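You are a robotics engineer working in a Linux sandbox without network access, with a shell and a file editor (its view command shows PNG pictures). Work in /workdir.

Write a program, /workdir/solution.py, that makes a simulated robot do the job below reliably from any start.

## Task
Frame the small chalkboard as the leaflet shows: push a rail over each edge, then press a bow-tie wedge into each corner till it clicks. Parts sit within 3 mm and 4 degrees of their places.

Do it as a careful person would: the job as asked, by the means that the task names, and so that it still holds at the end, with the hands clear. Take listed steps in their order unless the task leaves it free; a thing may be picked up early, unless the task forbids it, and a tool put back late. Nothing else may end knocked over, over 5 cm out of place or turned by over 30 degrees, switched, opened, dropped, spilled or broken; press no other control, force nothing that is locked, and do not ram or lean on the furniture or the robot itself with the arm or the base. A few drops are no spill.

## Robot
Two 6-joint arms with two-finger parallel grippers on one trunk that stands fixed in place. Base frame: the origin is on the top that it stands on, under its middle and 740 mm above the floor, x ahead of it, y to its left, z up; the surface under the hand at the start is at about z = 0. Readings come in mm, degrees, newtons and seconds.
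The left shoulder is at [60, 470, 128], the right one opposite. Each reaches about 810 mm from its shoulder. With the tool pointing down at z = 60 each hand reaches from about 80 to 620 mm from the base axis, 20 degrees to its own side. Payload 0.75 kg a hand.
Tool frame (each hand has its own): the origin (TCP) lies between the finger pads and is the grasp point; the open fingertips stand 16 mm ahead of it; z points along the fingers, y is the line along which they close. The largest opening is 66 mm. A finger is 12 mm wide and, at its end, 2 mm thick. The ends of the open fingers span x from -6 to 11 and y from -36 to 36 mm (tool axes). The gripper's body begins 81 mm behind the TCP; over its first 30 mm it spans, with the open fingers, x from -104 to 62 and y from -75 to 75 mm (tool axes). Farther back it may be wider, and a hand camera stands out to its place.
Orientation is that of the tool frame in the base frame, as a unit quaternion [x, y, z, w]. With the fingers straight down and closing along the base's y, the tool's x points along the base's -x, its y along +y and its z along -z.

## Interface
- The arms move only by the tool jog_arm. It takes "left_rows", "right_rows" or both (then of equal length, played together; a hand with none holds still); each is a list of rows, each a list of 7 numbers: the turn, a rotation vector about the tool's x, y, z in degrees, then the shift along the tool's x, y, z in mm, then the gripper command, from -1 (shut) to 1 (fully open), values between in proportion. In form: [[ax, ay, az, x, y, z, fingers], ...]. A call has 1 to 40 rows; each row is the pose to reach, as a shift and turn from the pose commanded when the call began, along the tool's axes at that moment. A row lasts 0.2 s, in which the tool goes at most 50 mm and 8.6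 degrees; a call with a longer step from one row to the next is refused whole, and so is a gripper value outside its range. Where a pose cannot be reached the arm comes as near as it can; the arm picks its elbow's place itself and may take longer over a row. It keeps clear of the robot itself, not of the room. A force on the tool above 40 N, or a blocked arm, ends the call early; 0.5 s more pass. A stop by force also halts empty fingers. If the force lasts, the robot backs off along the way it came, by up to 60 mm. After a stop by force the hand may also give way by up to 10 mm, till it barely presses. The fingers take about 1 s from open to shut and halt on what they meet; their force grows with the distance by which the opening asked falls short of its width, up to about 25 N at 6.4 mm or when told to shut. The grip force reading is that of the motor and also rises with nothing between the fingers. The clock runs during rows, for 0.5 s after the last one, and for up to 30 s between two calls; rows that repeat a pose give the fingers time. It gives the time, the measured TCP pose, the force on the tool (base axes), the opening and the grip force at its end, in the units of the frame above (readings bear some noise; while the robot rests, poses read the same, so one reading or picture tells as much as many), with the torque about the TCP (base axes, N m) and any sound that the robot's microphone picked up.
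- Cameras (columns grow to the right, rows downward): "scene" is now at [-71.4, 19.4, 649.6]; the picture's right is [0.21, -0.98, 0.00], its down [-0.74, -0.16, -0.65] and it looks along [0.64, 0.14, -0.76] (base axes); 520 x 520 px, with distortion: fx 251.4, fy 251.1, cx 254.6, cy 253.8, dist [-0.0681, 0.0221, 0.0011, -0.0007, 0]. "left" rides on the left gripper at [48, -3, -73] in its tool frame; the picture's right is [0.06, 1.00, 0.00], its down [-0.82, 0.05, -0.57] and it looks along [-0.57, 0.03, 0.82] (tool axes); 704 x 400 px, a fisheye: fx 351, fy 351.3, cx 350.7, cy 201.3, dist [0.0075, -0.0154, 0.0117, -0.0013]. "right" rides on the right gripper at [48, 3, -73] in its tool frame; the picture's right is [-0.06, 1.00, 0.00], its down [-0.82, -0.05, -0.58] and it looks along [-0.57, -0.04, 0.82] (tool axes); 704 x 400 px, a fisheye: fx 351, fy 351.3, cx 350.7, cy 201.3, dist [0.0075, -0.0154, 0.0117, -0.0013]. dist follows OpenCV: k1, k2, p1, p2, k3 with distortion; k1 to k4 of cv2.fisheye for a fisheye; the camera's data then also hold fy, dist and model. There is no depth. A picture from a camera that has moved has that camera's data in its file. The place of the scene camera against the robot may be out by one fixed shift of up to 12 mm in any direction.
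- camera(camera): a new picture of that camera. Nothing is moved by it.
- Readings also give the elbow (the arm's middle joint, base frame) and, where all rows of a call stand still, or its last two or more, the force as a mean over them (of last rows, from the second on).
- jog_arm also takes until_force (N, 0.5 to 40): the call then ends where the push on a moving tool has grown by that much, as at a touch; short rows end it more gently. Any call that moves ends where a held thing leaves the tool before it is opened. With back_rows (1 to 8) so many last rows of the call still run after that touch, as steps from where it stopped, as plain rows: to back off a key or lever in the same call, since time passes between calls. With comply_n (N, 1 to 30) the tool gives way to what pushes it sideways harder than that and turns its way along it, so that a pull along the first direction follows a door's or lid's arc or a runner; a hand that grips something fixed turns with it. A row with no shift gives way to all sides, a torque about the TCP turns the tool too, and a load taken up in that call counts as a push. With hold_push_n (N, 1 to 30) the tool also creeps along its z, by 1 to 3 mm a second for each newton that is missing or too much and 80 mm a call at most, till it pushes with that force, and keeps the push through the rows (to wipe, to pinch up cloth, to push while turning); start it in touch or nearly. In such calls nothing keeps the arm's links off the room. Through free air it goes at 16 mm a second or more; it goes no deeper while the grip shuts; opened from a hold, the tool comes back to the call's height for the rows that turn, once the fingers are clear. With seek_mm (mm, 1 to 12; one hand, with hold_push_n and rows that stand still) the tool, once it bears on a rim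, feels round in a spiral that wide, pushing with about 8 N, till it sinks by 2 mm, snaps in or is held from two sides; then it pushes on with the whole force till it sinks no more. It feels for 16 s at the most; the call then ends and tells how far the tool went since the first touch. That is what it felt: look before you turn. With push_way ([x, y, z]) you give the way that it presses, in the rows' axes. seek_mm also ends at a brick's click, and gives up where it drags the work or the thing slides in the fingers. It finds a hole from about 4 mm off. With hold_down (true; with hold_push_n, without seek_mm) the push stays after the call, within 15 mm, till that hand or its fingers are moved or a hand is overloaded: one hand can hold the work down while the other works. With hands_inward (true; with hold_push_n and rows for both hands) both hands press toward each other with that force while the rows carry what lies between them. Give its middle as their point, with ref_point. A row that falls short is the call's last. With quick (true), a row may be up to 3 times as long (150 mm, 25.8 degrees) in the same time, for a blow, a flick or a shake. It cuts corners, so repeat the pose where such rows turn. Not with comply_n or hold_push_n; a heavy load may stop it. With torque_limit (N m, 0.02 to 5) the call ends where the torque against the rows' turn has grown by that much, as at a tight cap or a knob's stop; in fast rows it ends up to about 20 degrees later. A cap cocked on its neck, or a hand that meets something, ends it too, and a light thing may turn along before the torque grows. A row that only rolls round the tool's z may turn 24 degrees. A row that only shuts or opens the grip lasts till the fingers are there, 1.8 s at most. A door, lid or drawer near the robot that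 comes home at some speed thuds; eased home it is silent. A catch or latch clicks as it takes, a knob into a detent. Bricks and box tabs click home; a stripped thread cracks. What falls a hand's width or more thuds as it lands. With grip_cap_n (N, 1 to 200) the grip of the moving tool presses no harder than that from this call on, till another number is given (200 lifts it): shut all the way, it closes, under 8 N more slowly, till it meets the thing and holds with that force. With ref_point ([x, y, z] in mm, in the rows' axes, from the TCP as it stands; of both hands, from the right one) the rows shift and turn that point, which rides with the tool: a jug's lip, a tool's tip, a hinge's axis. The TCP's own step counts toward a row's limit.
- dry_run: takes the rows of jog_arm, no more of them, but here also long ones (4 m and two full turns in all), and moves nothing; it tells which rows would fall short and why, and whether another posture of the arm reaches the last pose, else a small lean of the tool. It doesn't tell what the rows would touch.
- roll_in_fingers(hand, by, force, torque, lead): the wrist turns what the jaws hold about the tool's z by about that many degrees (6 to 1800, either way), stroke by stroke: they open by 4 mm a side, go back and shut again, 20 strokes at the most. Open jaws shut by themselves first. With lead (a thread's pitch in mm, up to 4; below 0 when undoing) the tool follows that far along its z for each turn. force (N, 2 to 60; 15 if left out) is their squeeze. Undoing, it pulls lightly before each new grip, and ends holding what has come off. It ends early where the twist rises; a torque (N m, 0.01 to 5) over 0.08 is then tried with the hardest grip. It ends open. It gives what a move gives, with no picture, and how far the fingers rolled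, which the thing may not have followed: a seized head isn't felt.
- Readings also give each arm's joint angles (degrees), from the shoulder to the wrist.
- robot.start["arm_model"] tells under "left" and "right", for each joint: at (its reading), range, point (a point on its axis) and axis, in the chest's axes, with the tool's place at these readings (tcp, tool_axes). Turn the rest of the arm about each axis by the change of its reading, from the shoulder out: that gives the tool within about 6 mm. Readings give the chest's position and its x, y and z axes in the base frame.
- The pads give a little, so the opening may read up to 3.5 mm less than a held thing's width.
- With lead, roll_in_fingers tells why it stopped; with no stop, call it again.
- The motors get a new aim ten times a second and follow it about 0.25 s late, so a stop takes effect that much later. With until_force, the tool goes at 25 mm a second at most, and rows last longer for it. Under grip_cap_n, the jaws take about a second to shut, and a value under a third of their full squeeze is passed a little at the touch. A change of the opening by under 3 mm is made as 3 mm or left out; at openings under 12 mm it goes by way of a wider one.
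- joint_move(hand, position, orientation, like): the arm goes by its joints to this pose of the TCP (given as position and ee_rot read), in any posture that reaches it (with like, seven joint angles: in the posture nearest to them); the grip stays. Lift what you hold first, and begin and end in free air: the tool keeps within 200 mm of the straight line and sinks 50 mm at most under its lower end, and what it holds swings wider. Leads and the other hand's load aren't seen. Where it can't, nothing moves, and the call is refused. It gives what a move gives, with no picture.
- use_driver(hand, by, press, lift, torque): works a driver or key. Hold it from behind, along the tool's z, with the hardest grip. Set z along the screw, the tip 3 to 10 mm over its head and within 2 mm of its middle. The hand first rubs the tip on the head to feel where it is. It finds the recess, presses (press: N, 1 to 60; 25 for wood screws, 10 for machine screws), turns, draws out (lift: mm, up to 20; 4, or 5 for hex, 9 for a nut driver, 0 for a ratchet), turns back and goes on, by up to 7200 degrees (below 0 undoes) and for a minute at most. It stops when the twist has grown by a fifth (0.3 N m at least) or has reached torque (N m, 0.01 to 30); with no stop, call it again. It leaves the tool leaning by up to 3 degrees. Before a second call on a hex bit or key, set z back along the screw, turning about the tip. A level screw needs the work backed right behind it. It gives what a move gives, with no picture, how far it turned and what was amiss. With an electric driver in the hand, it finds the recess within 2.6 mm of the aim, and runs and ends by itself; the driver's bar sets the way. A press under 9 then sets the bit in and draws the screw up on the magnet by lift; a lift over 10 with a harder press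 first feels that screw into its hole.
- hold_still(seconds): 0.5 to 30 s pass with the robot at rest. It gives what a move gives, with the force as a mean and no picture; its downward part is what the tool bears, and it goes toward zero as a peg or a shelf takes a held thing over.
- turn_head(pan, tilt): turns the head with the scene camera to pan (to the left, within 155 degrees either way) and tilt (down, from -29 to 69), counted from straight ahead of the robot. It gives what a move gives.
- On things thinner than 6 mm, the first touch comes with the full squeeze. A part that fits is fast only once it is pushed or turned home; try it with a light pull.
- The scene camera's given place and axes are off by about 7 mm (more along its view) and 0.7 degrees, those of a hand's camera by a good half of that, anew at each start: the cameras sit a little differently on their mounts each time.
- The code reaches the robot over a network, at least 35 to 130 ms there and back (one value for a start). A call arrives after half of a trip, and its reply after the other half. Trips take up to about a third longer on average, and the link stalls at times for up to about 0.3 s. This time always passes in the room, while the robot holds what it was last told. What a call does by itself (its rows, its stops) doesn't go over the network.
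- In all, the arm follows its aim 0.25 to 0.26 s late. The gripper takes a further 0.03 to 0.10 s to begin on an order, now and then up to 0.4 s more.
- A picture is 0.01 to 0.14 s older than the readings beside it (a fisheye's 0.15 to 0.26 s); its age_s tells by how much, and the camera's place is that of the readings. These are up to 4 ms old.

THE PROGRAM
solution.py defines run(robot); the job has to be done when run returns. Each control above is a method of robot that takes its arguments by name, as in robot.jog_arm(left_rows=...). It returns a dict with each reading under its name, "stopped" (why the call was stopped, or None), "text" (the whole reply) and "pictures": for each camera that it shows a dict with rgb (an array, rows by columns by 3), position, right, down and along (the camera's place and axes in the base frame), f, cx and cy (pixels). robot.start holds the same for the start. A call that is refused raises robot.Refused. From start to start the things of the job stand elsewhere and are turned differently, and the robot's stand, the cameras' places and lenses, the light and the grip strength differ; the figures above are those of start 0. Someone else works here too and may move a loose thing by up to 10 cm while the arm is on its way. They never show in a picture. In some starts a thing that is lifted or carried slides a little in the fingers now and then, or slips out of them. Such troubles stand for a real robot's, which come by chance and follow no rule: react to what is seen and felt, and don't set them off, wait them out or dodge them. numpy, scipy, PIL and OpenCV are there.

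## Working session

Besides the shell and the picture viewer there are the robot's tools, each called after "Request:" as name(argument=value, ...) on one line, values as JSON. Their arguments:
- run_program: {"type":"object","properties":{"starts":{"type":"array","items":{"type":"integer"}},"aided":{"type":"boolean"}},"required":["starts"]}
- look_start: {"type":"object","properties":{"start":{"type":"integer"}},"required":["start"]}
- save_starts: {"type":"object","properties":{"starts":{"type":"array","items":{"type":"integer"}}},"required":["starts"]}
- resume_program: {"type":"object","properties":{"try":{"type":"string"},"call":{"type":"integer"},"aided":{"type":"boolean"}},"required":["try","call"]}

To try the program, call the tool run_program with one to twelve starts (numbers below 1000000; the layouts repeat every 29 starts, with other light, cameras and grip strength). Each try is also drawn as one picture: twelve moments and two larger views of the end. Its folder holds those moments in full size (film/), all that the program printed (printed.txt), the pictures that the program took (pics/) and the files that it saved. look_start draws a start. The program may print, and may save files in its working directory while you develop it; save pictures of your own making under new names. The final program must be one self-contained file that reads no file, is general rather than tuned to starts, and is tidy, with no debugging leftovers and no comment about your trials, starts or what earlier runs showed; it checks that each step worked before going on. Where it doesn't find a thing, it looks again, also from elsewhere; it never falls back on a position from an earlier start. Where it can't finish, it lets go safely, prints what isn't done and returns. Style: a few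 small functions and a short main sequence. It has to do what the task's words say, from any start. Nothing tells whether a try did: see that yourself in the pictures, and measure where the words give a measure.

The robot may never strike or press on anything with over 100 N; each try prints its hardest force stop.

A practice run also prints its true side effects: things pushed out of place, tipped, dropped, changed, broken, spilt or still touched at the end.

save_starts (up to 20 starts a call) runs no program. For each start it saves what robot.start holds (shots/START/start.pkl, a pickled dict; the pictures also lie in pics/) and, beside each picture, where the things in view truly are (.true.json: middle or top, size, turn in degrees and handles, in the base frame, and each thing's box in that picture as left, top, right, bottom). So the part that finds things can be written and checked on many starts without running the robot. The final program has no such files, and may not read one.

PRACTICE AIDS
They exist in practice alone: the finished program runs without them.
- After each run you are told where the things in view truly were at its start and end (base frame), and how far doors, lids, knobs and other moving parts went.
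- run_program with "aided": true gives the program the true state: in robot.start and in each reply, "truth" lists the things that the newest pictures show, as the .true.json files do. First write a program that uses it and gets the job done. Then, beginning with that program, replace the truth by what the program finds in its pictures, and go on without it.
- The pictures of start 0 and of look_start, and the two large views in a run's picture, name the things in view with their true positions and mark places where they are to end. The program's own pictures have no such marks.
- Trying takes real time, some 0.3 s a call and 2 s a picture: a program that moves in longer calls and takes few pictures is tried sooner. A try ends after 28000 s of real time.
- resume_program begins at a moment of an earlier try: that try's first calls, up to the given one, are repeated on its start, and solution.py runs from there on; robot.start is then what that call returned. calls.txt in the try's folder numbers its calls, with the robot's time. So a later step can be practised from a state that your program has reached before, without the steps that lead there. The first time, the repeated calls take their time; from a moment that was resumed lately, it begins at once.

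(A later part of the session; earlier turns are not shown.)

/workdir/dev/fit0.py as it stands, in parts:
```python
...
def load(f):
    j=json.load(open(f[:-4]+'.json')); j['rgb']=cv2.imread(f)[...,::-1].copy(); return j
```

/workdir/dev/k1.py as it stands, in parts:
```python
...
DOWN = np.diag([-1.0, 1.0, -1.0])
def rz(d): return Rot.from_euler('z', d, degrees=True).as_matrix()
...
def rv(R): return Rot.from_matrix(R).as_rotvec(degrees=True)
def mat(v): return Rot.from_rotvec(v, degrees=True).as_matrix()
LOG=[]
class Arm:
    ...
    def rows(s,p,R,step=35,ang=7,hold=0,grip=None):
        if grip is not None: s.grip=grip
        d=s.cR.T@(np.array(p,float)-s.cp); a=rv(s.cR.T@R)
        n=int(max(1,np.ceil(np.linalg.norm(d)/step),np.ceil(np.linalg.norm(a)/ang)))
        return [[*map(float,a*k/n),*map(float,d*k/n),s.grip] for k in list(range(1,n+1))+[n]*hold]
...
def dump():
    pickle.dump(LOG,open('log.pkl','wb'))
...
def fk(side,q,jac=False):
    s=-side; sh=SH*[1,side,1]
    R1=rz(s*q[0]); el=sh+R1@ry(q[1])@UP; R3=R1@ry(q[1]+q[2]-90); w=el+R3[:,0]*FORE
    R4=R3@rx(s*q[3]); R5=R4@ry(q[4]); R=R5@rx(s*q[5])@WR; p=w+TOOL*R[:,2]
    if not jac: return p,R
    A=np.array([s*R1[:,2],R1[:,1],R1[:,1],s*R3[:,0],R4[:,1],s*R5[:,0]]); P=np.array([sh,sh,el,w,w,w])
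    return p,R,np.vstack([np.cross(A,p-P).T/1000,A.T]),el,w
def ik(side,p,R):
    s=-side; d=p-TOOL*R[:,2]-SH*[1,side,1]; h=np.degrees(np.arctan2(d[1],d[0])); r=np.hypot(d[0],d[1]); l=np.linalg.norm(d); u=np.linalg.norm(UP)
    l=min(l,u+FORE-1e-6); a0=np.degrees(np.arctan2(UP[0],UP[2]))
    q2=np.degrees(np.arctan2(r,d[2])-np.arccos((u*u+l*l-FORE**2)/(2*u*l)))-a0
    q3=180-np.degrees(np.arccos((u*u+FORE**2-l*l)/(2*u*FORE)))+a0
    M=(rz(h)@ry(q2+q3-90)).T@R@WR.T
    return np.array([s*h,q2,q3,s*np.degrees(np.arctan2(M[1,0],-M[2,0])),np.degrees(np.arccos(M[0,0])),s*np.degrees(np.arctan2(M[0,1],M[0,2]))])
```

```bash
cd /workdir; cat dev/fit0.py; cat dev/mont.py; cat shots/0/pics/*scene*.true.json | head -150
```

```text
from vis0 import *
from scipy.spatial import ConvexHull
from scipy.ndimage import map_coordinates, gaussian_filter1d
class Solid:
    def __init__(s,pts,gap=4.0):
        pts=np.array(pts,float); h=ConvexHull(pts); s.v=pts[h.vertices]; P=[];D=[];N=[]
        for i,(tri,nb) in enumerate(zip(h.simplices,h.neighbors)):
            for k,j in enumerate(nb):
                if j>i and h.equations[i,:3]@h.equations[j,:3]<0.9999:
                    a,b=pts[np.delete(tri,k)]; l=np.linalg.norm(b-a); n=max(1,int(l/gap))
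                    for t in (np.arange(n)+.5)/n:
                        P.append(a+t*(b-a)); D.append((b-a)/l); N.append(h.equations[[i,j],:3])
        s.P,s.D,s.N=map(np.array,(P,D,N))
    def outline(s,eye):
        f=np.einsum('ijk,ik->ij',s.N,eye-s.P)>0; k=f[:,0]!=f[:,1]
        return s.P[k],s.D[k],s.N[k].sum(1)
BOARD_S=Solid([[x,y,z] for x in (-80,80) for y in (-80,80) for z in (6,10)])
def rail_solid(ci=3,co=1.5):
    prof=[(-18,0),(18,0),(18,22-ci),(18-ci,22),(-18+co,22),(-18,22-co)]
    return Solid([[s*(92-y),y,z] for s in (-1,1) for y,z in prof])
RAIL_S=rail_solid()
def maps(c):
    im=cv2.GaussianBlur(c.rgb.astype(np.float32),(0,0),0.8); c.im=im
    r,g,b=im.transpose(2,0,1)+4
    a=np.log(r/g); mat_=(a<-0.1)&(g>50)&(g>b)
    a0=np.median(a[mat_]); g0=np.median(g[mat_])
    a=a-a0
    sg=lambda x:1/(1+np.exp(-np.clip(x,-30,30)))
    c.m={'wood':sg((a-0.27)/0.04),'dark':sg((a-0.11)/0.025)*sg((0.36-a)/0.04)*sg((0.8-g/g0)/0.06)}
    c.block=np.zeros(a.shape,np.uint8)
    if c.fish:
        for p in ([(0,165),(100,160),(250,110),(262,160),(190,400),(0,400)],[(704,200),(600,190),(452,125),(440,170),(495,400),(704,400)]): cv2.fillPoly(c.block,[np.int32(p)],1)
def samp(img,uv): return cv2.remap(img,uv[...,0].astype(np.float32),uv[...,1].astype(np.float32),cv2.INTER_LINEAR,borderMode=cv2.BORDER_REPLICATE)
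def edges(c,R,t,solid,kind,reach):
    """R,t: model->camera"""
    P,D,N=solid.outline(-R.T@t)
    X=P@R.T+t; u=c.pc(X); d=c.pc(X+.1*D@R.T)-u; n=np.c_[d[:,1],-d[:,0]]; n/=np.linalg.norm(n,axis=1)[:,None]+1e-9
    n*=np.sign(((c.pc(X+.1*N@R.T)-u)*n).sum(1))[:,None]
    s=np.arange(-reach-4,reach+4.01,.5); uv=u[:,None]+n[:,None]*s[None,:,None]
    m=samp(c.m[kind],uv); h,w=c.block.shape
    bad=(samp(c.block.astype(np.float32),uv)>0)|(uv[...,0]<1)|(uv[...,0]>w-2)|(uv[...,1]<1)|(uv[...,1]>h-2)
    step=-gaussian_filter1d(m,3,axis=1,order=1,mode='nearest')*7.5
    step[gaussian_filter1d(bad.astype(float),2,axis=1)>0.02]=0
    k=np.argmax(step*np.exp(-.5*(s/reach)**2)*(abs(s)<=reach),1); i=np.arange(len(k)); ok=step[i,k]>0.3
    g=np.linalg.norm(gaussian_filter1d(samp(c.im,uv),1.2,axis=1,order=1,mode='nearest'),axis=2)
    k2=np.clip(np.argmax(g*(abs(np.arange(len(s))-k[:,None])<=4),1),1,len(s)-2)
    a,b,e=g[i,k2-1],g[i,k2],g[i,k2+1]; ok&=(b>=a)&(b>=e)
    off=s[k2]+.25*(a-e)/np.minimum(a-2*b+e,-1e-6)
    return P[ok],(u+n*off[:,None])[ok],n[ok]
def fitcam(c,things,reaches=(30,20,10,5,3,2)):
    """things: (solid,kind,Rm,tm). refine camera pose"""
    for reach in reaches:
        Ps,Us,Ns=[],[],[]
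        for so,kind,Rm,tm in things:
            P,U,N=edges(c,c.R.T@Rm,c.R.T@(tm-c.p),so,kind,reach); Ps.append(P@Rm.T+tm);Us.append(U);Ns.append(N)
        P,U,N=map(np.vstack,(Ps,Us,Ns))
        f=lambda x:np.r_[((c.pc((P-c.p-x[:3])@(mat(x[3:])@c.R))-U)*N).sum(1),x*0.02*reach**.5]
        r=least_squares(f,np.zeros(6),loss='cauchy',f_scale=max(.4,reach/5))
        c.p=c.p+r.x[:3]; c.R=mat(r.x[3:])@c.R
    return r.fun[:-6],U,np.sqrt(np.diag(np.linalg.inv(r.jac.T@r.jac)))*.3
def load(f):
    j=json.load(open(f[:-4]+'.json')); j['rgb']=cv2.imread(f)[...,::-1].copy(); return j
import sys,cv2,numpy as np
def mont(ims,out,cols=2,scale=1.0):
    ims=[cv2.resize(i,None,fx=scale,fy=scale,interpolation=cv2.INTER_CUBIC if scale>1 else cv2.INTER_AREA) for i in ims]
    h=max(i.shape[0] for i in ims); w=max(i.shape[1] for i in ims)
    ims=[np.pad(i,((0,h-i.shape[0]),(0,w-i.shape[1]),(0,0))) for i in ims]
    while len(ims)%cols: ims.append(np.zeros_like(ims[0]))
    cv2.imwrite(out,np.vstack([np.hstack(ims[k:k+cols]) for k in range(0,len(ims),cols)]))
if __name__=='__main__':
    out,cols,scale=sys.argv[1],int(sys.argv[2]),float(sys.argv[3])
    ims=[]
    for f in sys.argv[4:]:
        i=cv2.imread(f); cv2.putText(i,f.split('/')[-1][:-4],(5,15),0,0.5,(0,255,255),1); ims.append(i)
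    mont(ims,out,cols,scale)
{"time_s": 0.0, "things": [{"name": "grooved frame rail", "centre": [298.0, 423.0, 11.0], "size": [220.0, 36.0, 22.0], "yaw": 96.0, "tilt": 0, "foot_top_z": [0.0, 22.0], "box": [124, 267, 191, 286]}, {"name": "grooved frame rail", "centre": [296.0, -28.0, 11.0], "size": [220.0, 36.0, 22.0], "yaw": 172.0, "tilt": 0, "foot_top_z": [0.0, 22.0], "box": [283, 272, 313, 339]}, {"name": "grooved frame rail", "centre": [292.0, -134.0, 11.0], "size": [220.0, 36.0, 22.0], "yaw": 3.0, "tilt": 0, "foot_top_z": [0.0, 22.0], "box": [329, 280, 349, 355]}, {"name": "grooved frame rail", "centre": [245.0, 272.0, 11.0], "size": [220.0, 36.0, 22.0], "yaw": -3.0, "tilt": 0, "foot_top_z": [0.0, 22.0], "box": [176, 270, 215, 339]}, {"name": "bow-tie wedge", "centre": [491.0, 461.0, 7.0], "size": [33.0, 33.0, 14.0], "yaw": 8.0, "tilt": 0, "foot_top_z": [0.0, 14.0], "box": [167, 228, 175, 237]}, {"name": "bow-tie wedge", "centre": [444.0, 324.0, 7.0], "size": [33.0, 33.0, 14.0], "yaw": 124.0, "tilt": 0, "foot_top_z": [0.0, 14.0], "box": [196, 243, 206, 252]}, {"name": "bow-tie wedge", "centre": [229.0, -227.0, 7.0], "size": [33.0, 33.0, 14.0], "yaw": -60.0, "tilt": 0, "foot_top_z": [0.0, 14.0], "box": [369, 335, 378, 348]}, {"name": "bow-tie wedge", "centre": [399.0, -242.0, 7.0], "size": [33.0, 33.0, 14.0], "yaw": -50.0, "tilt": 0, "foot_top_z": [0.0, 14.0], "box": [371, 283, 378, 294]}, {"name": "small lettered chalkboard", "centre": [360.0, 125.0, 8.0], "size": [160.0, 160.0, 4.0], "yaw": -90.0, "tilt": 0, "foot_top_z": [6.0, 10.0], "box": [220, 254, 282, 306]}, {"name": "frame leaflet", "centre": [605.0, 202.0, 133.0], "size": [420.0, 193.0, 265.0], "yaw": -93.0, "tilt": 0, "foot_top_z": [0.0, 265.0], "box": [184, 142, 318, 253]}, {"name": "pumpkin rib", "centre":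 [300.0, -349.0, 67.0], "size": [76.0, 8.0, 116.0], "yaw": 90.0, "tilt": 0, "foot_top_z": [9.0, 125.0], "box": [411, 307, 427, 326]}, {"name": "pumpkin rib", "centre": [365.0, -349.0, 67.0], "size": [76.0, 8.0, 116.0], "yaw": 90.0, "tilt": 0, "foot_top_z": [9.0, 125.0], "box": [406, 289, 416, 304]}, {"name": "pumpkin rib", "centre": [430.0, -349.0, 67.0], "size": [76.0, 8.0, 116.0], "yaw": 90.0, "tilt": 0, "foot_top_z": [9.0, 125.0], "box": [420, 261, 441, 270]}, {"name": "lantern roof", "centre": [285.0, 672.0, 34.0], "size": [136.0, 136.0, 68.0], "yaw": -88.0, "tilt": 0, "foot_top_z": [0.0, 68.0], "box": [55, 249, 115, 289]}]}
```

View /workdir/start0/pics/000_scene.png

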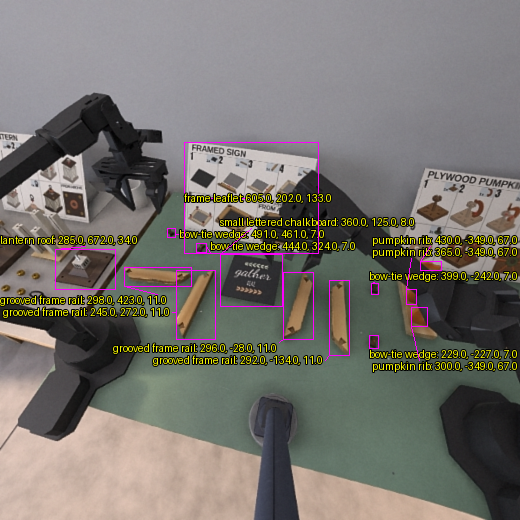

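```bash
cd /workdir; ls runs runs/004_start2 runs/004_start2/pics; cat dev/e2.py | head -60; cat dev/e3.py; cat dev/e4.py
```

```text
runs:
003_start2
004_start2
005_start0
006_start0
006_start1
006_start4
007_start0

runs/004_start2:
calls.txt
film
film.png
log.pkl
pics
printed.txt
solution.py

runs/004_start2/pics:
000_left.json
000_left.png
000_right.json
000_right.png
000_scene.json
000_scene.png
002_left.json
002_left.png
004_left.json
004_left.png
006_left.json
006_left.png
009_left.json
009_left.png
011_left.json
011_left.png
013_left.json
013_left.png
016_left.json
016_left.png
018_left.json
018_left.png
020_left.json
020_left.png
023_left.json
023_left.png
025_left.json
025_left.png
028_left.json
028_left.png
030_left.json
030_left.png
032_left.json
032_left.png
def jm(A,p,R):
    r=A.robot.joint_move(hand=A.name,position=[float(v) for v in p],orientation=[float(v) for v in Rot.from_matrix(R).as_quat()])
    A.read(r); A.cp=np.array(p,float); A.cR=R.copy()
    print('jm',A.name,p,(A.p-p).round(1),rv(A.R@R.T).round(1),r['time_s'])
    MOV.append((A.name,'jm',A.cp,A.cR,r))
MOV=[]
def go(A,p,R,tag='go',**kw):
    r=A.go(p,R,**kw); MOV.append((A.name,tag,A.cp,A.cR,r))
def run(robot):
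    rng=np.random.default_rng(0)
    L=Arm(robot,'left'); R=Arm(robot,'right')
    jm(R,[330,-300,250],DOWN)
    B=np.array([360,125,10.])
    for A,park,y0 in ((L,[300,420,250],-55),(R,[330,-300,250],62)):
        jm(A,[300,125,200],DOWN)
        go(A,None,None,hold=2); A.pic()
        for yaw in ([0,0,0,0,45,45,90,90,45,0,-45,-45,-90,-90,-90,-135,-135,-180,-180,-135,-90,-45,0,0] if A is L else [0,0,0,0,-45,-45,-90,-90,-45,0,45,45,90,90,90,135,135,180,180,135,90,45,0,0]):
            yaw=yaw+rng.uniform(-10,10)*(abs(yaw)<170)-np.sign(yaw)*5
            h=rng.uniform(110,190)
            Rr=rz(yaw)@ry(rng.uniform(-5,15))@rx(rng.uniform(-8,8))@DOWN
            ax=Rr@np.array([-0.42,0,0.9]); cam=B-ax*(h+73)/abs(ax[2])+[*rng.uniform(-15,15,2),0]
            p=cam-Rr@np.array([48,0,-73.])
            p[0]=min(p[0],400)
            go(A,p,Rr,hold=2); A.pic()
        go(A,[300,125,120],DOWN,hold=2); A.pic()
        for ax in range(3):
            for d in [2,4,6,8,10,12,14,16,14,12,10,8,6,4,2,0,-2,-4,-6,-8]:
                p=np.array([300,125,120.]); p[ax]+=d*(1.5 if ax==2 else 1)
                go(A,p,DOWN,tag='step%d'%ax,hold=1)
                if d in (16,-8): A.pic()
        go(A,park,DOWN)
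    dump(); pickle.dump((MOV,robot.start),open('mov.pkl','wb'))
MOV=[]
def jm(A,p,R):
    r=A.robot.joint_move(hand=A.name,position=[float(v) for v in p],orientation=[float(v) for v in Rot.from_matrix(R).as_quat()])
    A.read(r); A.cp=np.array(p,float); A.cR=R.copy()
    MOV.append((A.name,'jm',A.cp,A.cR,r))
def go(A,p,R,tag='go',**kw):
    r=A.go(p,R,**kw); r.pop('truth',None); MOV.append((A.name,tag,A.cp,A.cR,r)); return r
def main(robot):
    rng=np.random.default_rng(0)
    L=Arm(robot,'left'); R=Arm(robot,'right')
    jm(R,[300,-300,250],DOWN); jm(L,[300,400,250],DOWN)
    for A,side,park in ((L,1,[300,420,250]),(R,-1,[330,-300,250])):
        for k in range(22):
            while 1:
                p=np.array([rng.uniform(170,480),rng.uniform(-20,500) if side>0 else rng.uniform(-200,120),rng.uniform(70,130)])
                if p[0]>330 and -170<p[1]<400: continue
                Rr=rz(rng.uniform(-30,30))@DOWN
                if 200<np.linalg.norm(p-TOOL*Rr[:,2]-SH*[1,side,1])<592: break
            q=ik(side,p,Rr)
            if k==0: go(A,[p[0],p[1],220],Rr)
            for d in ((1,-1,1) if k%2 else (-1,1,-1)):
                dq=np.array([1,2.2,-1.6,1.2,1.2,1.2])*d
                go(A,*fk(side,q+dq),hold=1)
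        go(A,[200,side*100,90],rz(-side*0)@ry(10)@DOWN)
        for g in (1,0.5,0,-0.5,-1,1):
            go(A,None,None,hold=6,grip=g); A.pic('g')
        go(A,park,DOWN)
def run(robot):
    try: main(robot)
    finally: dump(); pickle.dump((MOV,robot.start),open('mov.pkl','wb'))
MOV=[]
def jm(A,p,R):
    r=A.robot.joint_move(hand=A.name,position=[float(v) for v in p],orientation=[float(v) for v in Rot.from_matrix(R).as_quat()])
    A.read(r); A.cp=np.array(p,float); A.cR=R.copy()
    MOV.append((A.name,'jm',A.cp,A.cR,r))
def go(A,p,R,tag='go',**kw):
    r=A.go(p,R,**kw); r.pop('truth',None); MOV.append((A.name,tag,A.cp,A.cR,r)); return r
def main(robot):
    L=Arm(robot,'left'); R=Arm(robot,'right')
    jm(R,[300,-300,250],DOWN); jm(L,[300,300,200],DOWN)
    for k in range(4):
        for nm,p,Rr in (('A',[400,60,110],rz(-45)@DOWN),('B',[300,300,100],rz(30)@DOWN)):
            q=ik(1,np.array(p,float),Rr)
            go(L,p,Rr,tag=nm,hold=1,grip=-1)
            for d in (1,-1):
                dq=np.array([.6,2.2,-1.4,.8,.8,.8])*d
                go(L,*fk(1,q+dq),hold=1,step=3,tag=nm+'%+d'%d)
    go(L,[200,100,100],DOWN); go(L,[200,100,40],DOWN,step=10)
    for z in (30,20,10,0,-10,-20,-30,-40,-50,-60): go(L,[200,100,z],DOWN,step=4,hold=2,tag='z%d'%z)
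    L.pic('press')
    for z in (-30,0,30,60): go(L,[200,100,z],DOWN,step=10,hold=2,tag='z%d'%z)
    L.pic('up')
    go(L,[200,100,-30],DOWN,step=4,tag='uf',until_force=10)
    r=robot.hold_still(seconds=1); MOV.append(('left','hs',L.cp,L.cR,r))
    r=robot.jog_arm(left_rows=[[0,0,0,0,0,0,-1]]*15,hold_push_n=15,hold_down=True); MOV.append(('left','hp',L.cp,L.cR,r))
    r=robot.hold_still(seconds=1); MOV.append(('left','hs',L.cp,L.cR,r))
    go(L,[200,100,30],DOWN,step=10,tag='up')
    go(L,[200,100,90],DOWN,step=10,tag='up')
    r=robot.dry_run(left_rows=L.rows([170,400,20],DOWN)); print(r)
def run(robot):
    try: main(robot)
    finally: dump(); pickle.dump((MOV,robot.start),open('mov.pkl','wb'))
```

View /workdir/dev/m1.png

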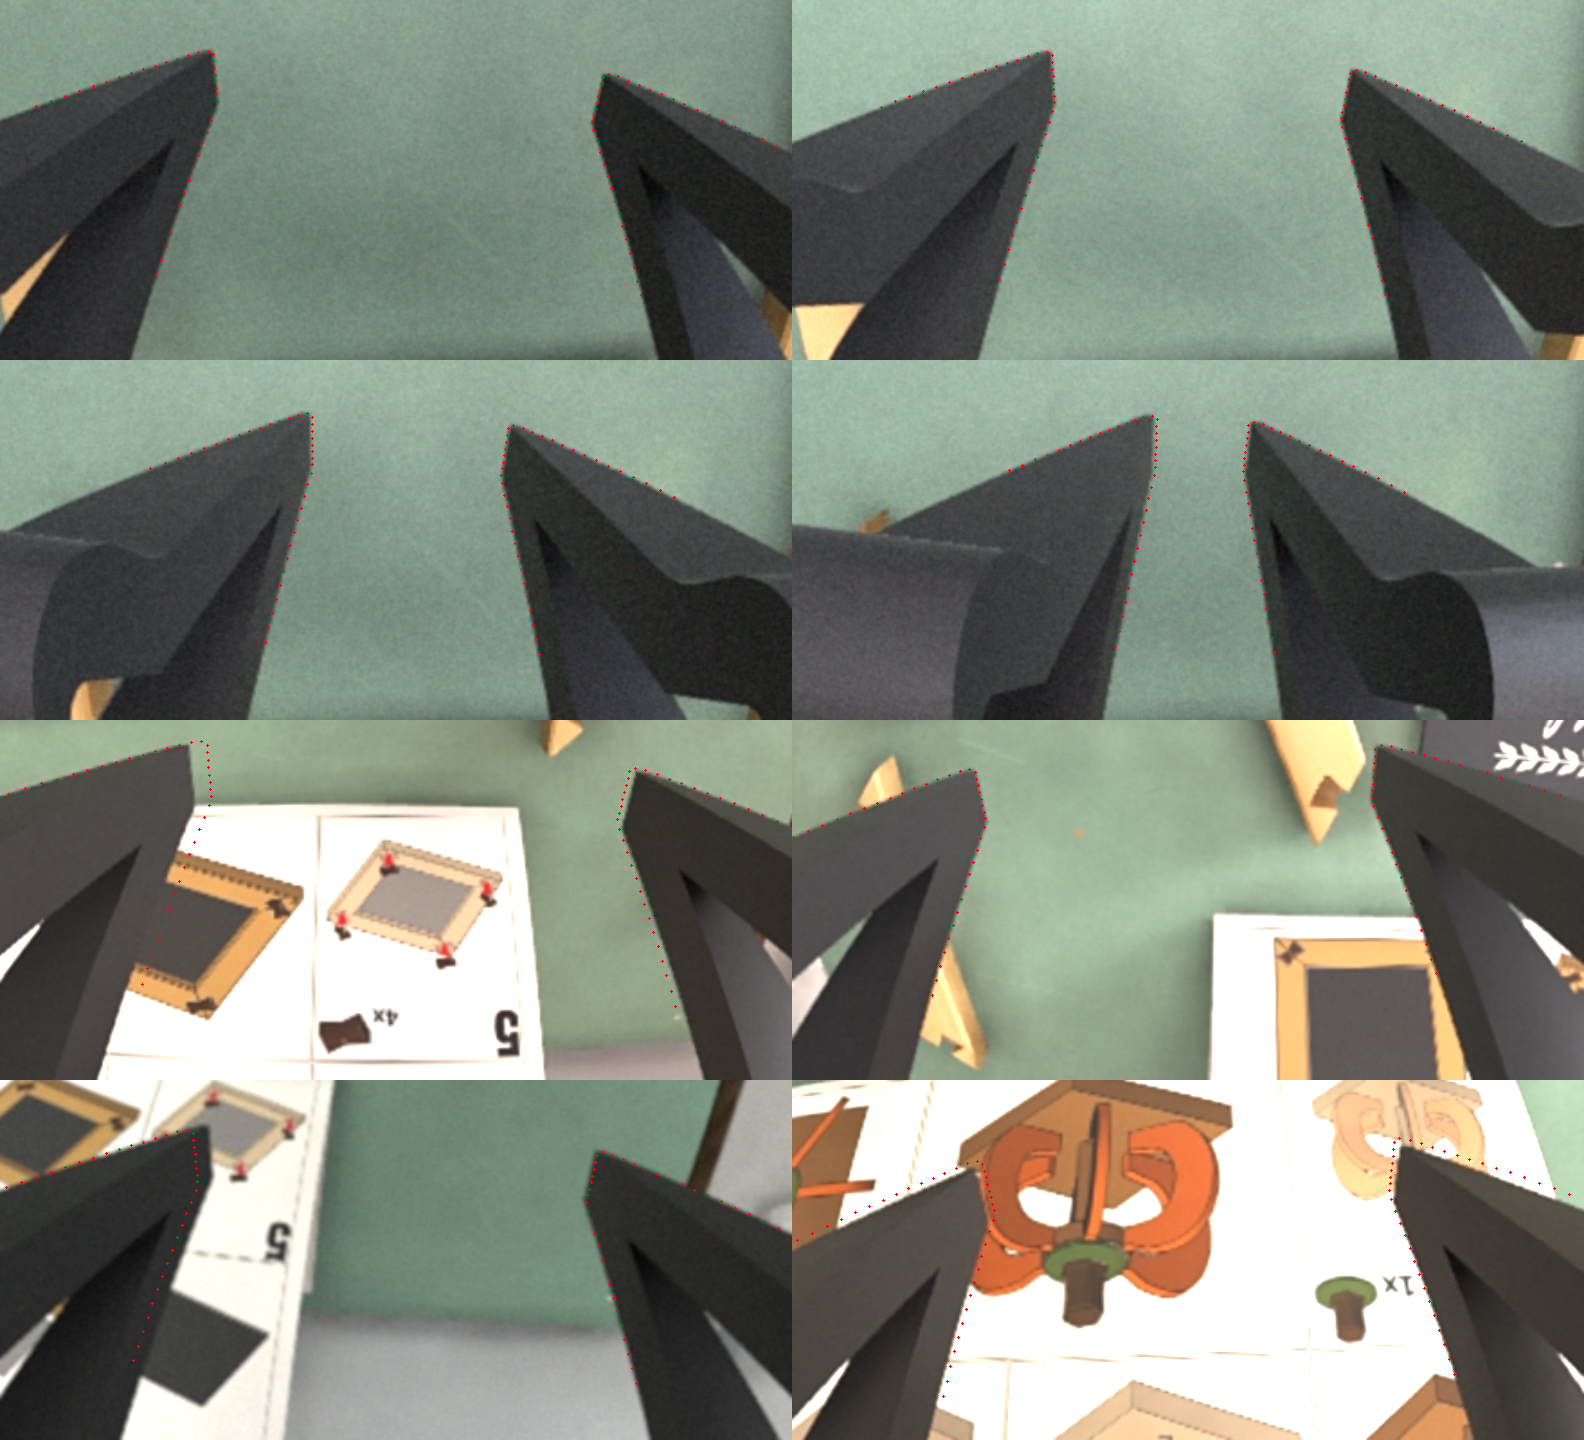

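```bash
cd /workdir; python3 dev/mont.py dev/m1.png 2 1 runs/004_start2/pics/0{04,06,11,13,18,20,25,30}_left.png
```

```text
(no output)
```

View /workdir/dev/m1.png

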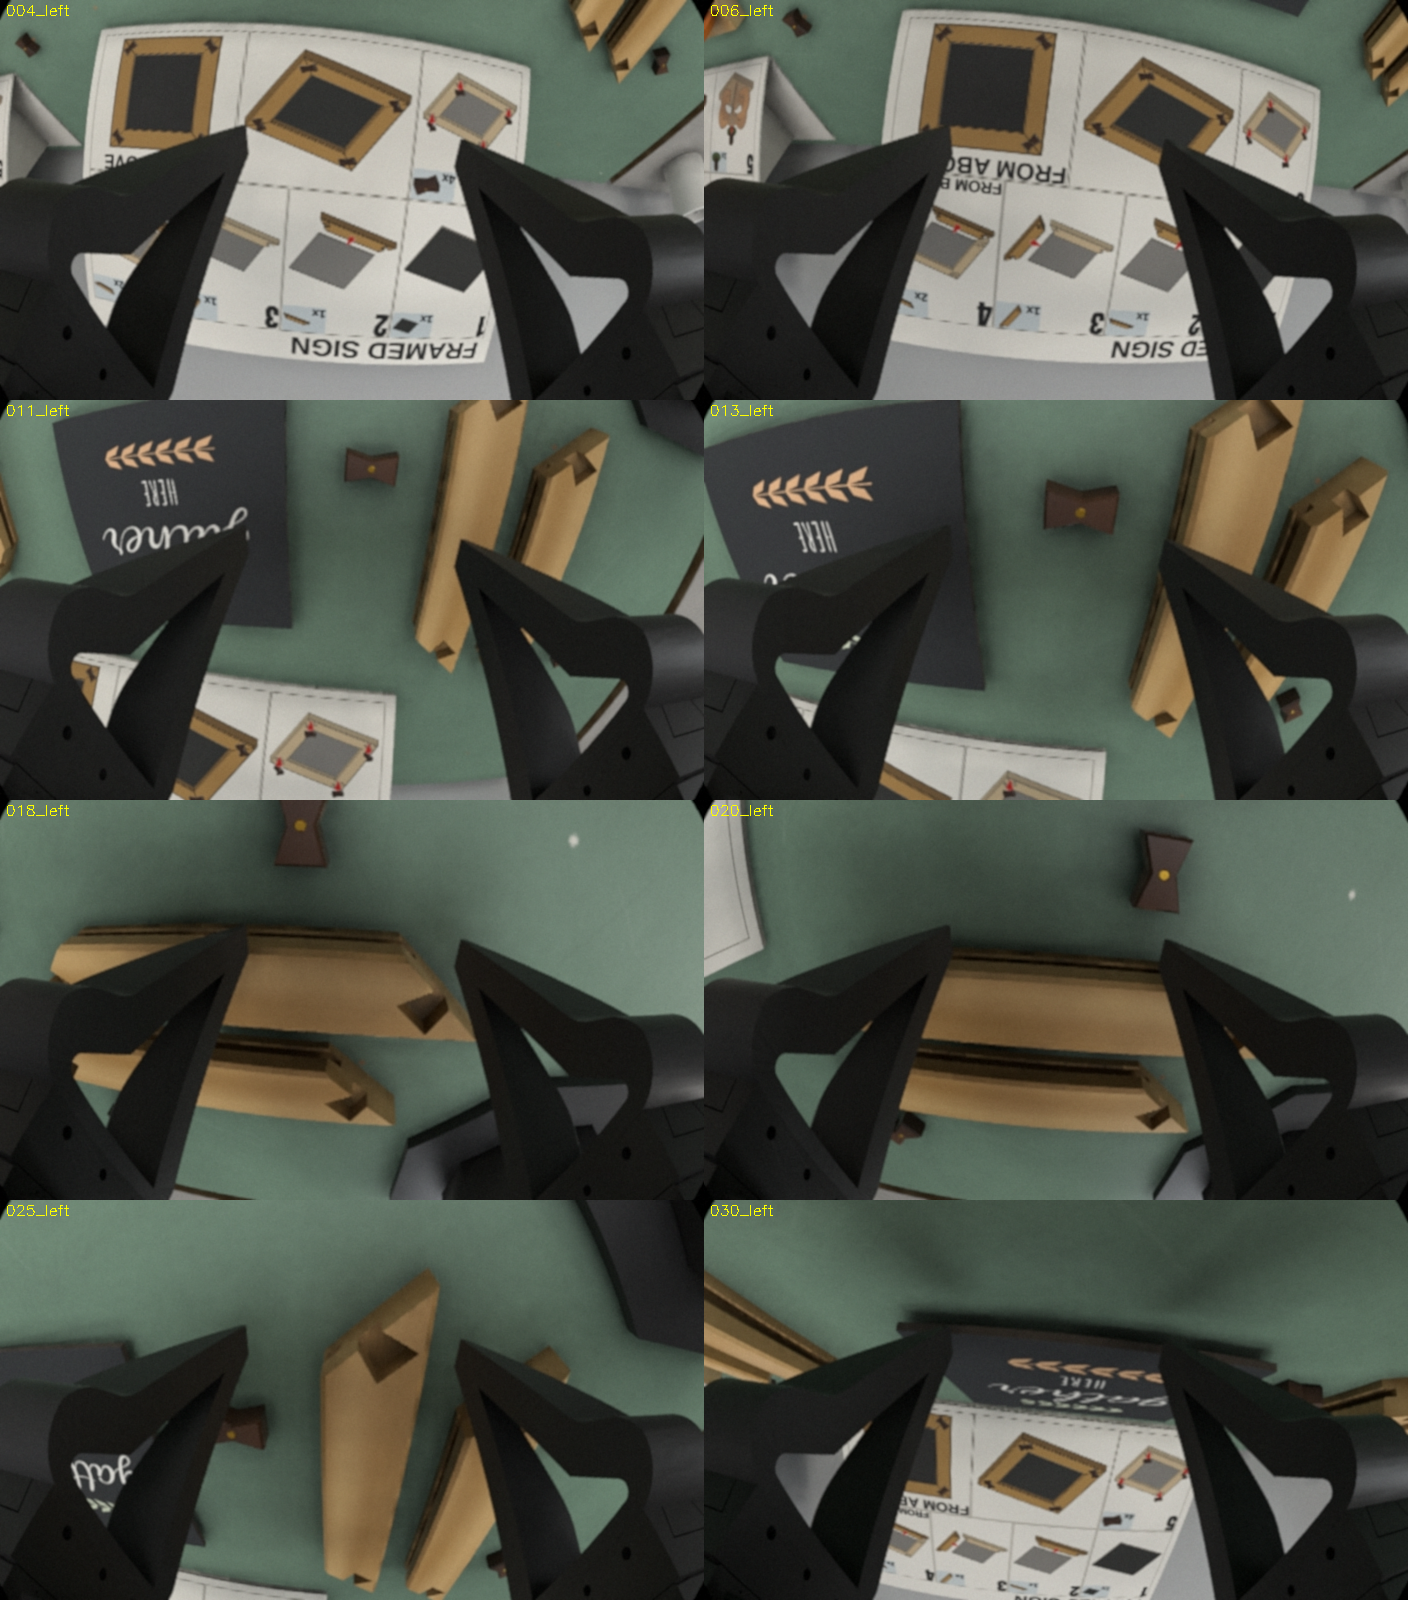

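```bash
cd /workdir/dev; cat t8.py | head -60; python3 -c "
from k1 import *
dq=np.array([-1.5,-0.85,0.95,4.1,-0.5,-1.6])
q=ik(1,np.array([200,100,16.3]),DOWN); p,R=fk(1,q+dq); print(p,p+16*R[:,2],rv(R@DOWN.T))
import pickle
M,s=pickle.load(open('../runs/007_start0/mov.pkl','rb'))
print(M[-3][4]['text']); print(M[-3][4].keys()); print(s.keys())
"
```

```text
from k1 import *
np.set_printoptions(suppress=True,linewidth=190,precision=2)
MOV,st=pickle.load(open(f'../runs/007_start0/mov.pkl','rb'))
pq=None;M=[m for m in MOV if m[0]=='left']
for i,(n,tag,cp,cR,r) in enumerate(M):
    side=1
    qc=ik(side,cp,cR); q=ik(side,np.array(r[n+'_position']),Rot.from_quat(r[n+'_ee_rot']).as_matrix())
    ex=[l for l in r['text'].split('\n') if not l.startswith(('left_','right_','chest','head','time_s','left joints','right joints'))]
    print(tag,q-qc,r['left_position'] if i>24 else '',r['left_ft_force'],r['left_moment'] if i>24 else '',r['stopped'] or '',ex or '')
[198.03298577 101.87650823  18.45652484] [197.23233791 101.40771613   2.48344759] [-1.6210368   2.90252246  2.33259894]
time_s: 100.6
left_position: [202.8, 88.4, 16.3]
left_ee_rot: [-0.003, 0.999, -0.036, 0.009]
left_ft_force: [-0.7, 2.3, 17.0]
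left_mean force: [-1.48, 3.43, 16.99]
left_still pressing with: 15
left_moment: [0.22, 0.03, -0.03]
left_gripper_width: 0.0
left_finger_force: 19.8
left_joint angles: [69.3, 18.5, 0.0, 108.0, 0.7, 49.4, 69.1]
left_elbow: [114.0, 328.0, 394.0]
right_position: [299.8, -299.9, 244.5]
right_ee_rot: [0.0, 1.0, -0.005, -0.008]
right_ft_force: [1.1, 0.6, -0.4]
right_mean force: [0.39, 0.36, 0.02]
right_moment: [-0.02, -0.01, -0.04]
right_gripper_width: 66.0
right_finger_force: 0.0
right_joint angles: [35.3, -11.6, 0.0, 99.6, 0.0, 93.1, 35.3]
right_elbow: [57.9, -470.9, 434.2]
chest position: [-0.1, -0.2, 127.9]
chest axes: [[1.0, 0.0, 0.0001], [0.0, 1.0, 0.0001], [-0.0001, -0.0001, 1.0]]
head pan, tilt: [12.3, 49.4]
stops so far: 4, the hardest at 48 N
dict_keys(['stopped', 'text', 'time_s', 'left_position', 'left_ee_rot', 'left_ft_force', 'left_mean force', 'left_still pressing with', 'left_moment', 'left_gripper_width', 'left_finger_force', 'left_joint angles', 'left_elbow', 'right_position', 'right_ee_rot', 'right_ft_force', 'right_mean force', 'right_moment', 'right_gripper_width', 'right_finger_force', 'right_joint angles', 'right_elbow', 'chest position', 'chest axes', 'head pan, tilt', 'stops so far', 'pictures'])
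dict_keys(['stopped', 'text', 'time_s', 'left_position', 'left_ee_rot', 'left_ft_force', 'left_moment', 'left_gripper_width', 'left_finger_force', 'left_joint angles', 'left_elbow', 'right_position', 'right_ee_rot', 'right_ft_force', 'right_moment', 'right_gripper_width', 'right_finger_force', 'right_joint angles', 'right_elbow', 'chest position', 'chest axes', 'head pan, tilt', 'pictures', 'arm_model'])
```

```bash
cd /workdir/dev; cat > ctl0.py <<'EOF'
IDX=[0,1,3,4,5,6]
class Hand:
    def __init__(s,robot,name,dq):
        s.robot,s.name,s.side=robot,name,1 if name=='left' else -1
        s.dq=np.array(dq,float); s.grip=1.0; s.read(robot.start); s.cmd=s.raw; s.lag=np.zeros(6); s.bias=np.zeros((2,6))
    def read(s,r):
        s.r=r; s.raw=np.array(r[s.name+'_position'],float),Rot.from_quat(r[s.name+'_ee_rot']).as_matrix()
        s.q=ik(s.side,*s.raw); s.p,s.R=fk(s.side,s.q+s.dq); s.f=np.array(r[s.name+'_ft_force']); s.w=r[s.name+'_gripper_width']
    def edge(s,q):
        g=(UP[0]*np.cos(np.radians(q[1]))+UP[2]*np.sin(np.radians(q[1])))/300
        up=np.array([-.12,-.1+.45*g,-.25,-.13,-.28,-.2]); dn=np.array([.12,max(.9,1.55+2*g),.8,.13,.28,.2])
        return up+s.bias[0],dn+s.bias[1]
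    def send(s,qs,**kw):
        p0,R0=s.cmd; rows=[]
        for q in qs:
            p,R=fk(s.side,q); rows.append([*map(float,rv(R0.T@R)),*map(float,R0.T@(p-p0)),float(s.grip)])
        r=s.robot.jog_arm(**{s.name+'_rows':rows},**kw); s.read(r)
        s.cmd=s.raw if r['stopped'] else (p,R)
        r.pop('truth',None); MOV.append((s.name,qs,r))
        return r
    def glide(s,p,R=None,step=20,ang=5,hold=1,learn=True,**kw):
        R=s.R if R is None else R; p=np.array(p,float); a=rv(R@s.R.T)
        n=int(min(38,max(1,np.ceil(np.linalg.norm(p-s.p)/step),np.ceil(np.linalg.norm(a)/ang))))
        last=s.q; lag=s.q-ik(s.side,*s.cmd); qs=[]; way=np.zeros(6)
        for k in range(1,n+1):
            q=ik(s.side,s.p+(p-s.p)*k/n,mat(a*k/n)@s.R)-s.dq; up,dn=s.edge(q); d=q-last
            mv=abs(d)>.05; way=np.where(mv,np.sign(d),way); last=np.where(mv,q,last)
            lag=np.where(way>0,up,np.where(way<0,dn,lag)); qs.append(q-lag)
        r=s.send(qs+[qs[-1]]*hold,**kw)
        if learn and not r['stopped']:
            e=np.clip(s.q-q,-.5,.5)
            s.bias[0]+=.6*e*(way>0); s.bias[1]+=.6*e*(way<0)
        return r
    def settle(s,p,R,tol=.7,**kw):
        es=[]
        for k in range(5):
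            s.glide(p,R,**kw); es.append(round(float(np.linalg.norm(s.p-p)),1))
            if es[-1]<tol: break
        print('settle',np.round(p),es,rv(R@s.R.T).round(1))
    def fingers(s,g,n=6):
        s.grip=g; return s.send([ik(s.side,*s.cmd)]*n)
    def jm(s,p,R):
        p,R=fk(s.side,ik(s.side,np.array(p,float),R)-s.dq)
        r=s.robot.joint_move(hand=s.name,position=p.tolist(),orientation=Rot.from_matrix(R).as_quat().tolist()); s.read(r); s.cmd=p,R
    def pic(s,tag=''):
        r=s.robot.camera(camera=s.name); LOG.append((tag,s.name,r,s.r)); return r
MOV=[]
def truth(robot,names=('rail','board')):
    r=robot.camera(camera='scene')
    print('  truth',[(t['name'][-4:],t['centre'],t['yaw'],t['tilt']) for t in r['truth'] if t['name'].endswith(names)])
def snd(r): return [l for l in r['text'].split('\n') if not l.startswith(('left_','right_','chest','head','time_s'))]
def run(robot):
    try: main(robot)
    finally: dump(); pickle.dump((MOV,robot.start),open('mov.pkl','wb'))
EOF
cat > e5.py <<'EOF'
def main(robot):
    L=Hand(robot,'left',[-1.5,-0.85,0.95,4.1,-0.5,-1.6]); R=Hand(robot,'right',[0]*6)
    R.jm([300,-300,250],DOWN); L.jm([245,272,150],DOWN)
    Rr=rz(-3)@DOWN
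    L.settle([245,272,60],Rr); L.pic('a')
    L.settle([245,272,23],Rr,step=6); L.pic('b')
    L.fingers(-1); print('w',L.w); L.pic('c')
    L.glide([245,272,90],Rr); L.pic('d')
    Rr=rz(-90)@DOWN
    L.glide([250,125,90],Rr); L.settle([250,125,40],Rr); L.pic('e')
    L.settle([250,125,23],Rr,step=4); L.pic('f')
    L.fingers(0.5); L.glide([250,125,80],Rr); L.pic('g'); truth(robot)
    L.fingers(-1); Rr=rz(0)@DOWN
    L.glide([205,125,80],Rr); L.settle([205,125,26],Rr,step=8); L.pic('h')
    for x in range(215,275,5):
        r=L.glide([x,125,26],Rr,step=2,learn=False); print(x,L.p.round(1),L.f,r['stopped'],snd(r))
        if x in(230,245,260): L.pic('i')
        if r['stopped']: break
    L.glide([200,125,40],Rr,learn=False); L.glide([220,125,140],Rr); L.pic('j'); truth(robot)
EOF
cd ..; cat dev/k1.py dev/ctl0.py dev/e5.py > solution.py
```

```text
(no output)
```

Request:
run_program(starts=[0], aided=true)

```text
start 0: the program ran to its end; ended at 72 s after 52 calls; force stops 0; side effects: none; picture: runs/008_start0/film.png
truly, at the start (base frame, mm): grooved frame rail middle [298.0, 423.0, 11.0], turned 96.0 degrees; grooved frame rail middle [296.0, -28.0, 11.0], turned 172.0 degrees; grooved frame rail middle [292.0, -134.0, 11.0], turned 3.0 degrees; grooved frame rail middle [245.0, 272.0, 11.0], turned -3.0 degrees; bow-tie wedge middle [491.0, 461.0, 7.0], turned 8.0 degrees; bow-tie wedge middle [444.0, 324.0, 7.0], turned 124.0 degrees; bow-tie wedge middle [229.0, -227.0, 7.0], turned -60.0 degrees; bow-tie wedge middle [399.0, -242.0, 7.0], turned -50.0 degrees; small lettered chalkboard middle [360.0, 125.0, 8.0], turned -90.0 degrees; frame leaflet middle [605.0, 202.0, 133.0], turned -93.0 degrees; pumpkin rib middle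 [300.0, -349.0, 67.0], turned 90.0 degrees; pumpkin rib middle [365.0, -349.0, 67.0], turned 90.0 degrees; pumpkin rib middle [430.0, -349.0, 67.0], turned 90.0 degrees; lantern roof middle [285.0, 672.0, 34.0], turned -88.0 degrees
truly, at the end (base frame, mm): grooved frame rail middle [298.0, 423.0, 11.0], turned 96.0 degrees; grooved frame rail middle [296.0, -28.0, 11.0], turned 172.0 degrees; grooved frame rail middle [292.0, -134.0, 11.0], turned 3.0 degrees; grooved frame rail middle [280.0, 121.0, 11.0], turned -90.0 degrees; bow-tie wedge middle [491.0, 461.0, 7.0], turned 8.0 degrees; bow-tie wedge middle [444.0, 324.0, 7.0], turned 124.0 degrees; bow-tie wedge middle [229.0, -227.0, 7.0], turned -60.0 degrees; bow-tie wedge middle [399.0, -242.0, 7.0], turned -50.0 degrees; pumpkin rib middle [300.0, -349.0, 67.0], turned 90.0 degrees; pumpkin rib middle [365.0, -349.0, 67.0], turned 90.0 degrees; small lettered chalkboard middle [372.0, 125.0, 8.0], turned -90.0 degrees; pumpkin rib middle [430.0, -349.0, 67.0], turned 90.0 degrees; slotted oak stand middle [365.0, -535.0, 64.0], turned -90.0 degrees; frame leaflet middle [605.0, 202.0, 133.0], turned -93.0 degrees; pumpkin leaflet middle [619.0, -535.0, 133.0], turned -90.0 degrees
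settle [245 272  60] [0.9, 0.1] [-0.1  0.1  0.1]
settle [245 272  23] [1.2, 0.1] [ 0.  -0.1 -0.1]
w 35.7
settle [250 125  40] [0.6] [0.  0.  0.1]
settle [250 125  23] [4.4, 4.3, 4.5, 4.5, 4.3] [0.6 0.4 0.1]
  truth [('rail', [298.0, 423.0, 11.0], 96.0, 0), ('rail', [296.0, -28.0, 11.0], 172.0, 0), ('rail', [292.0, -134.0, 11.0], 3.0, 0), ('rail', [251.0, 125.0, 11.0], -91.0, 0), ('oard', [360.0, 125.0, 8.0], -90.0, 0)]
settle [205 125  26] [8.5, 1.8, 1.0, 6.2, 1.2] [ 0.3 -0.1 -0.3]
215 [213.7 125.6  20.2] [-2.9  5.4  0.5] None ["left joints allow a turn about the tool's z of: [240.0, -100.0]"]
220 [219.  124.1  26.1] [-0.1 -0.6 -3.9] None ["left joints allow a turn about the tool's z of: [240.0, -100.0]"]
225 [223.3 125.9  20.2] [-1.7  5.4  0.9] None ["left joints allow a turn about the tool's z of: [240.0, -110.0]"]
230 [228.8 124.3  26.5] [-0.2 -0.6 -3.9] None ["left joints allow a turn about the tool's z of: [240.0, -110.0]"]
235 [232.1 124.8  22.8] [-3.4  4.3  3.4] None ["left joints allow a turn about the tool's z of: [240.0, -110.0]"]
240 [238.9 123.9  27.5] [ 0.   0.5 -4.5] None ["left joints allow a turn about the tool's z of: [240.0, -110.0]"]
245 [241.1 125.   21.6] [-3.8  4.5  4.6] None ["left joints allow a turn about the tool's z of: [230.0, -110.0]"]
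250 [248.1 124.3  27.4] [ 0.1 -0.7 -2.8] None ["left joints allow a turn about the tool's z of: [230.0, -110.0]"]
255 [251.7 124.9  22.4] [-4.4  5.1  1.8] None ["left joints allow a turn about the tool's z of: [230.0, -110.0]"]
260 [255.5 123.4  27.8] [-4.6  0.7 -1.5] None ["left joints allow a turn about the tool's z of: [230.0, -110.0]"]
265 [254.5 122.8  26.3] [-14.2   9.7  11.9] None ["left joints allow a turn about the tool's z of: [230.0, -110.0]"]
270 [254.5 122.7  26.3] [-21.1  15.5  19.1] None ["left joints allow a turn about the tool's z of: [230.0, -110.0]"]
  truth [('rail', [298.0, 423.0, 11.0], 96.0, 0), ('rail', [296.0, -28.0, 11.0], 172.0, 0), ('rail', [292.0, -134.0, 11.0], 3.0, 0), ('rail', [280.0, 121.0, 11.0], -90.0, 0), ('oard', [372.0, 125.0, 8.0], -90.0, 0)]
```

```bash
cd /workdir; ls runs/008_start0/pics/*left.png | wc -l; python3 dev/mont.py dev/m1.png 2 1 $(ls runs/008_start0/pics/*left.png | tail -n +2 | sed -n '2,12p' | grep -v xxx| head -12)
```

```text
13
```

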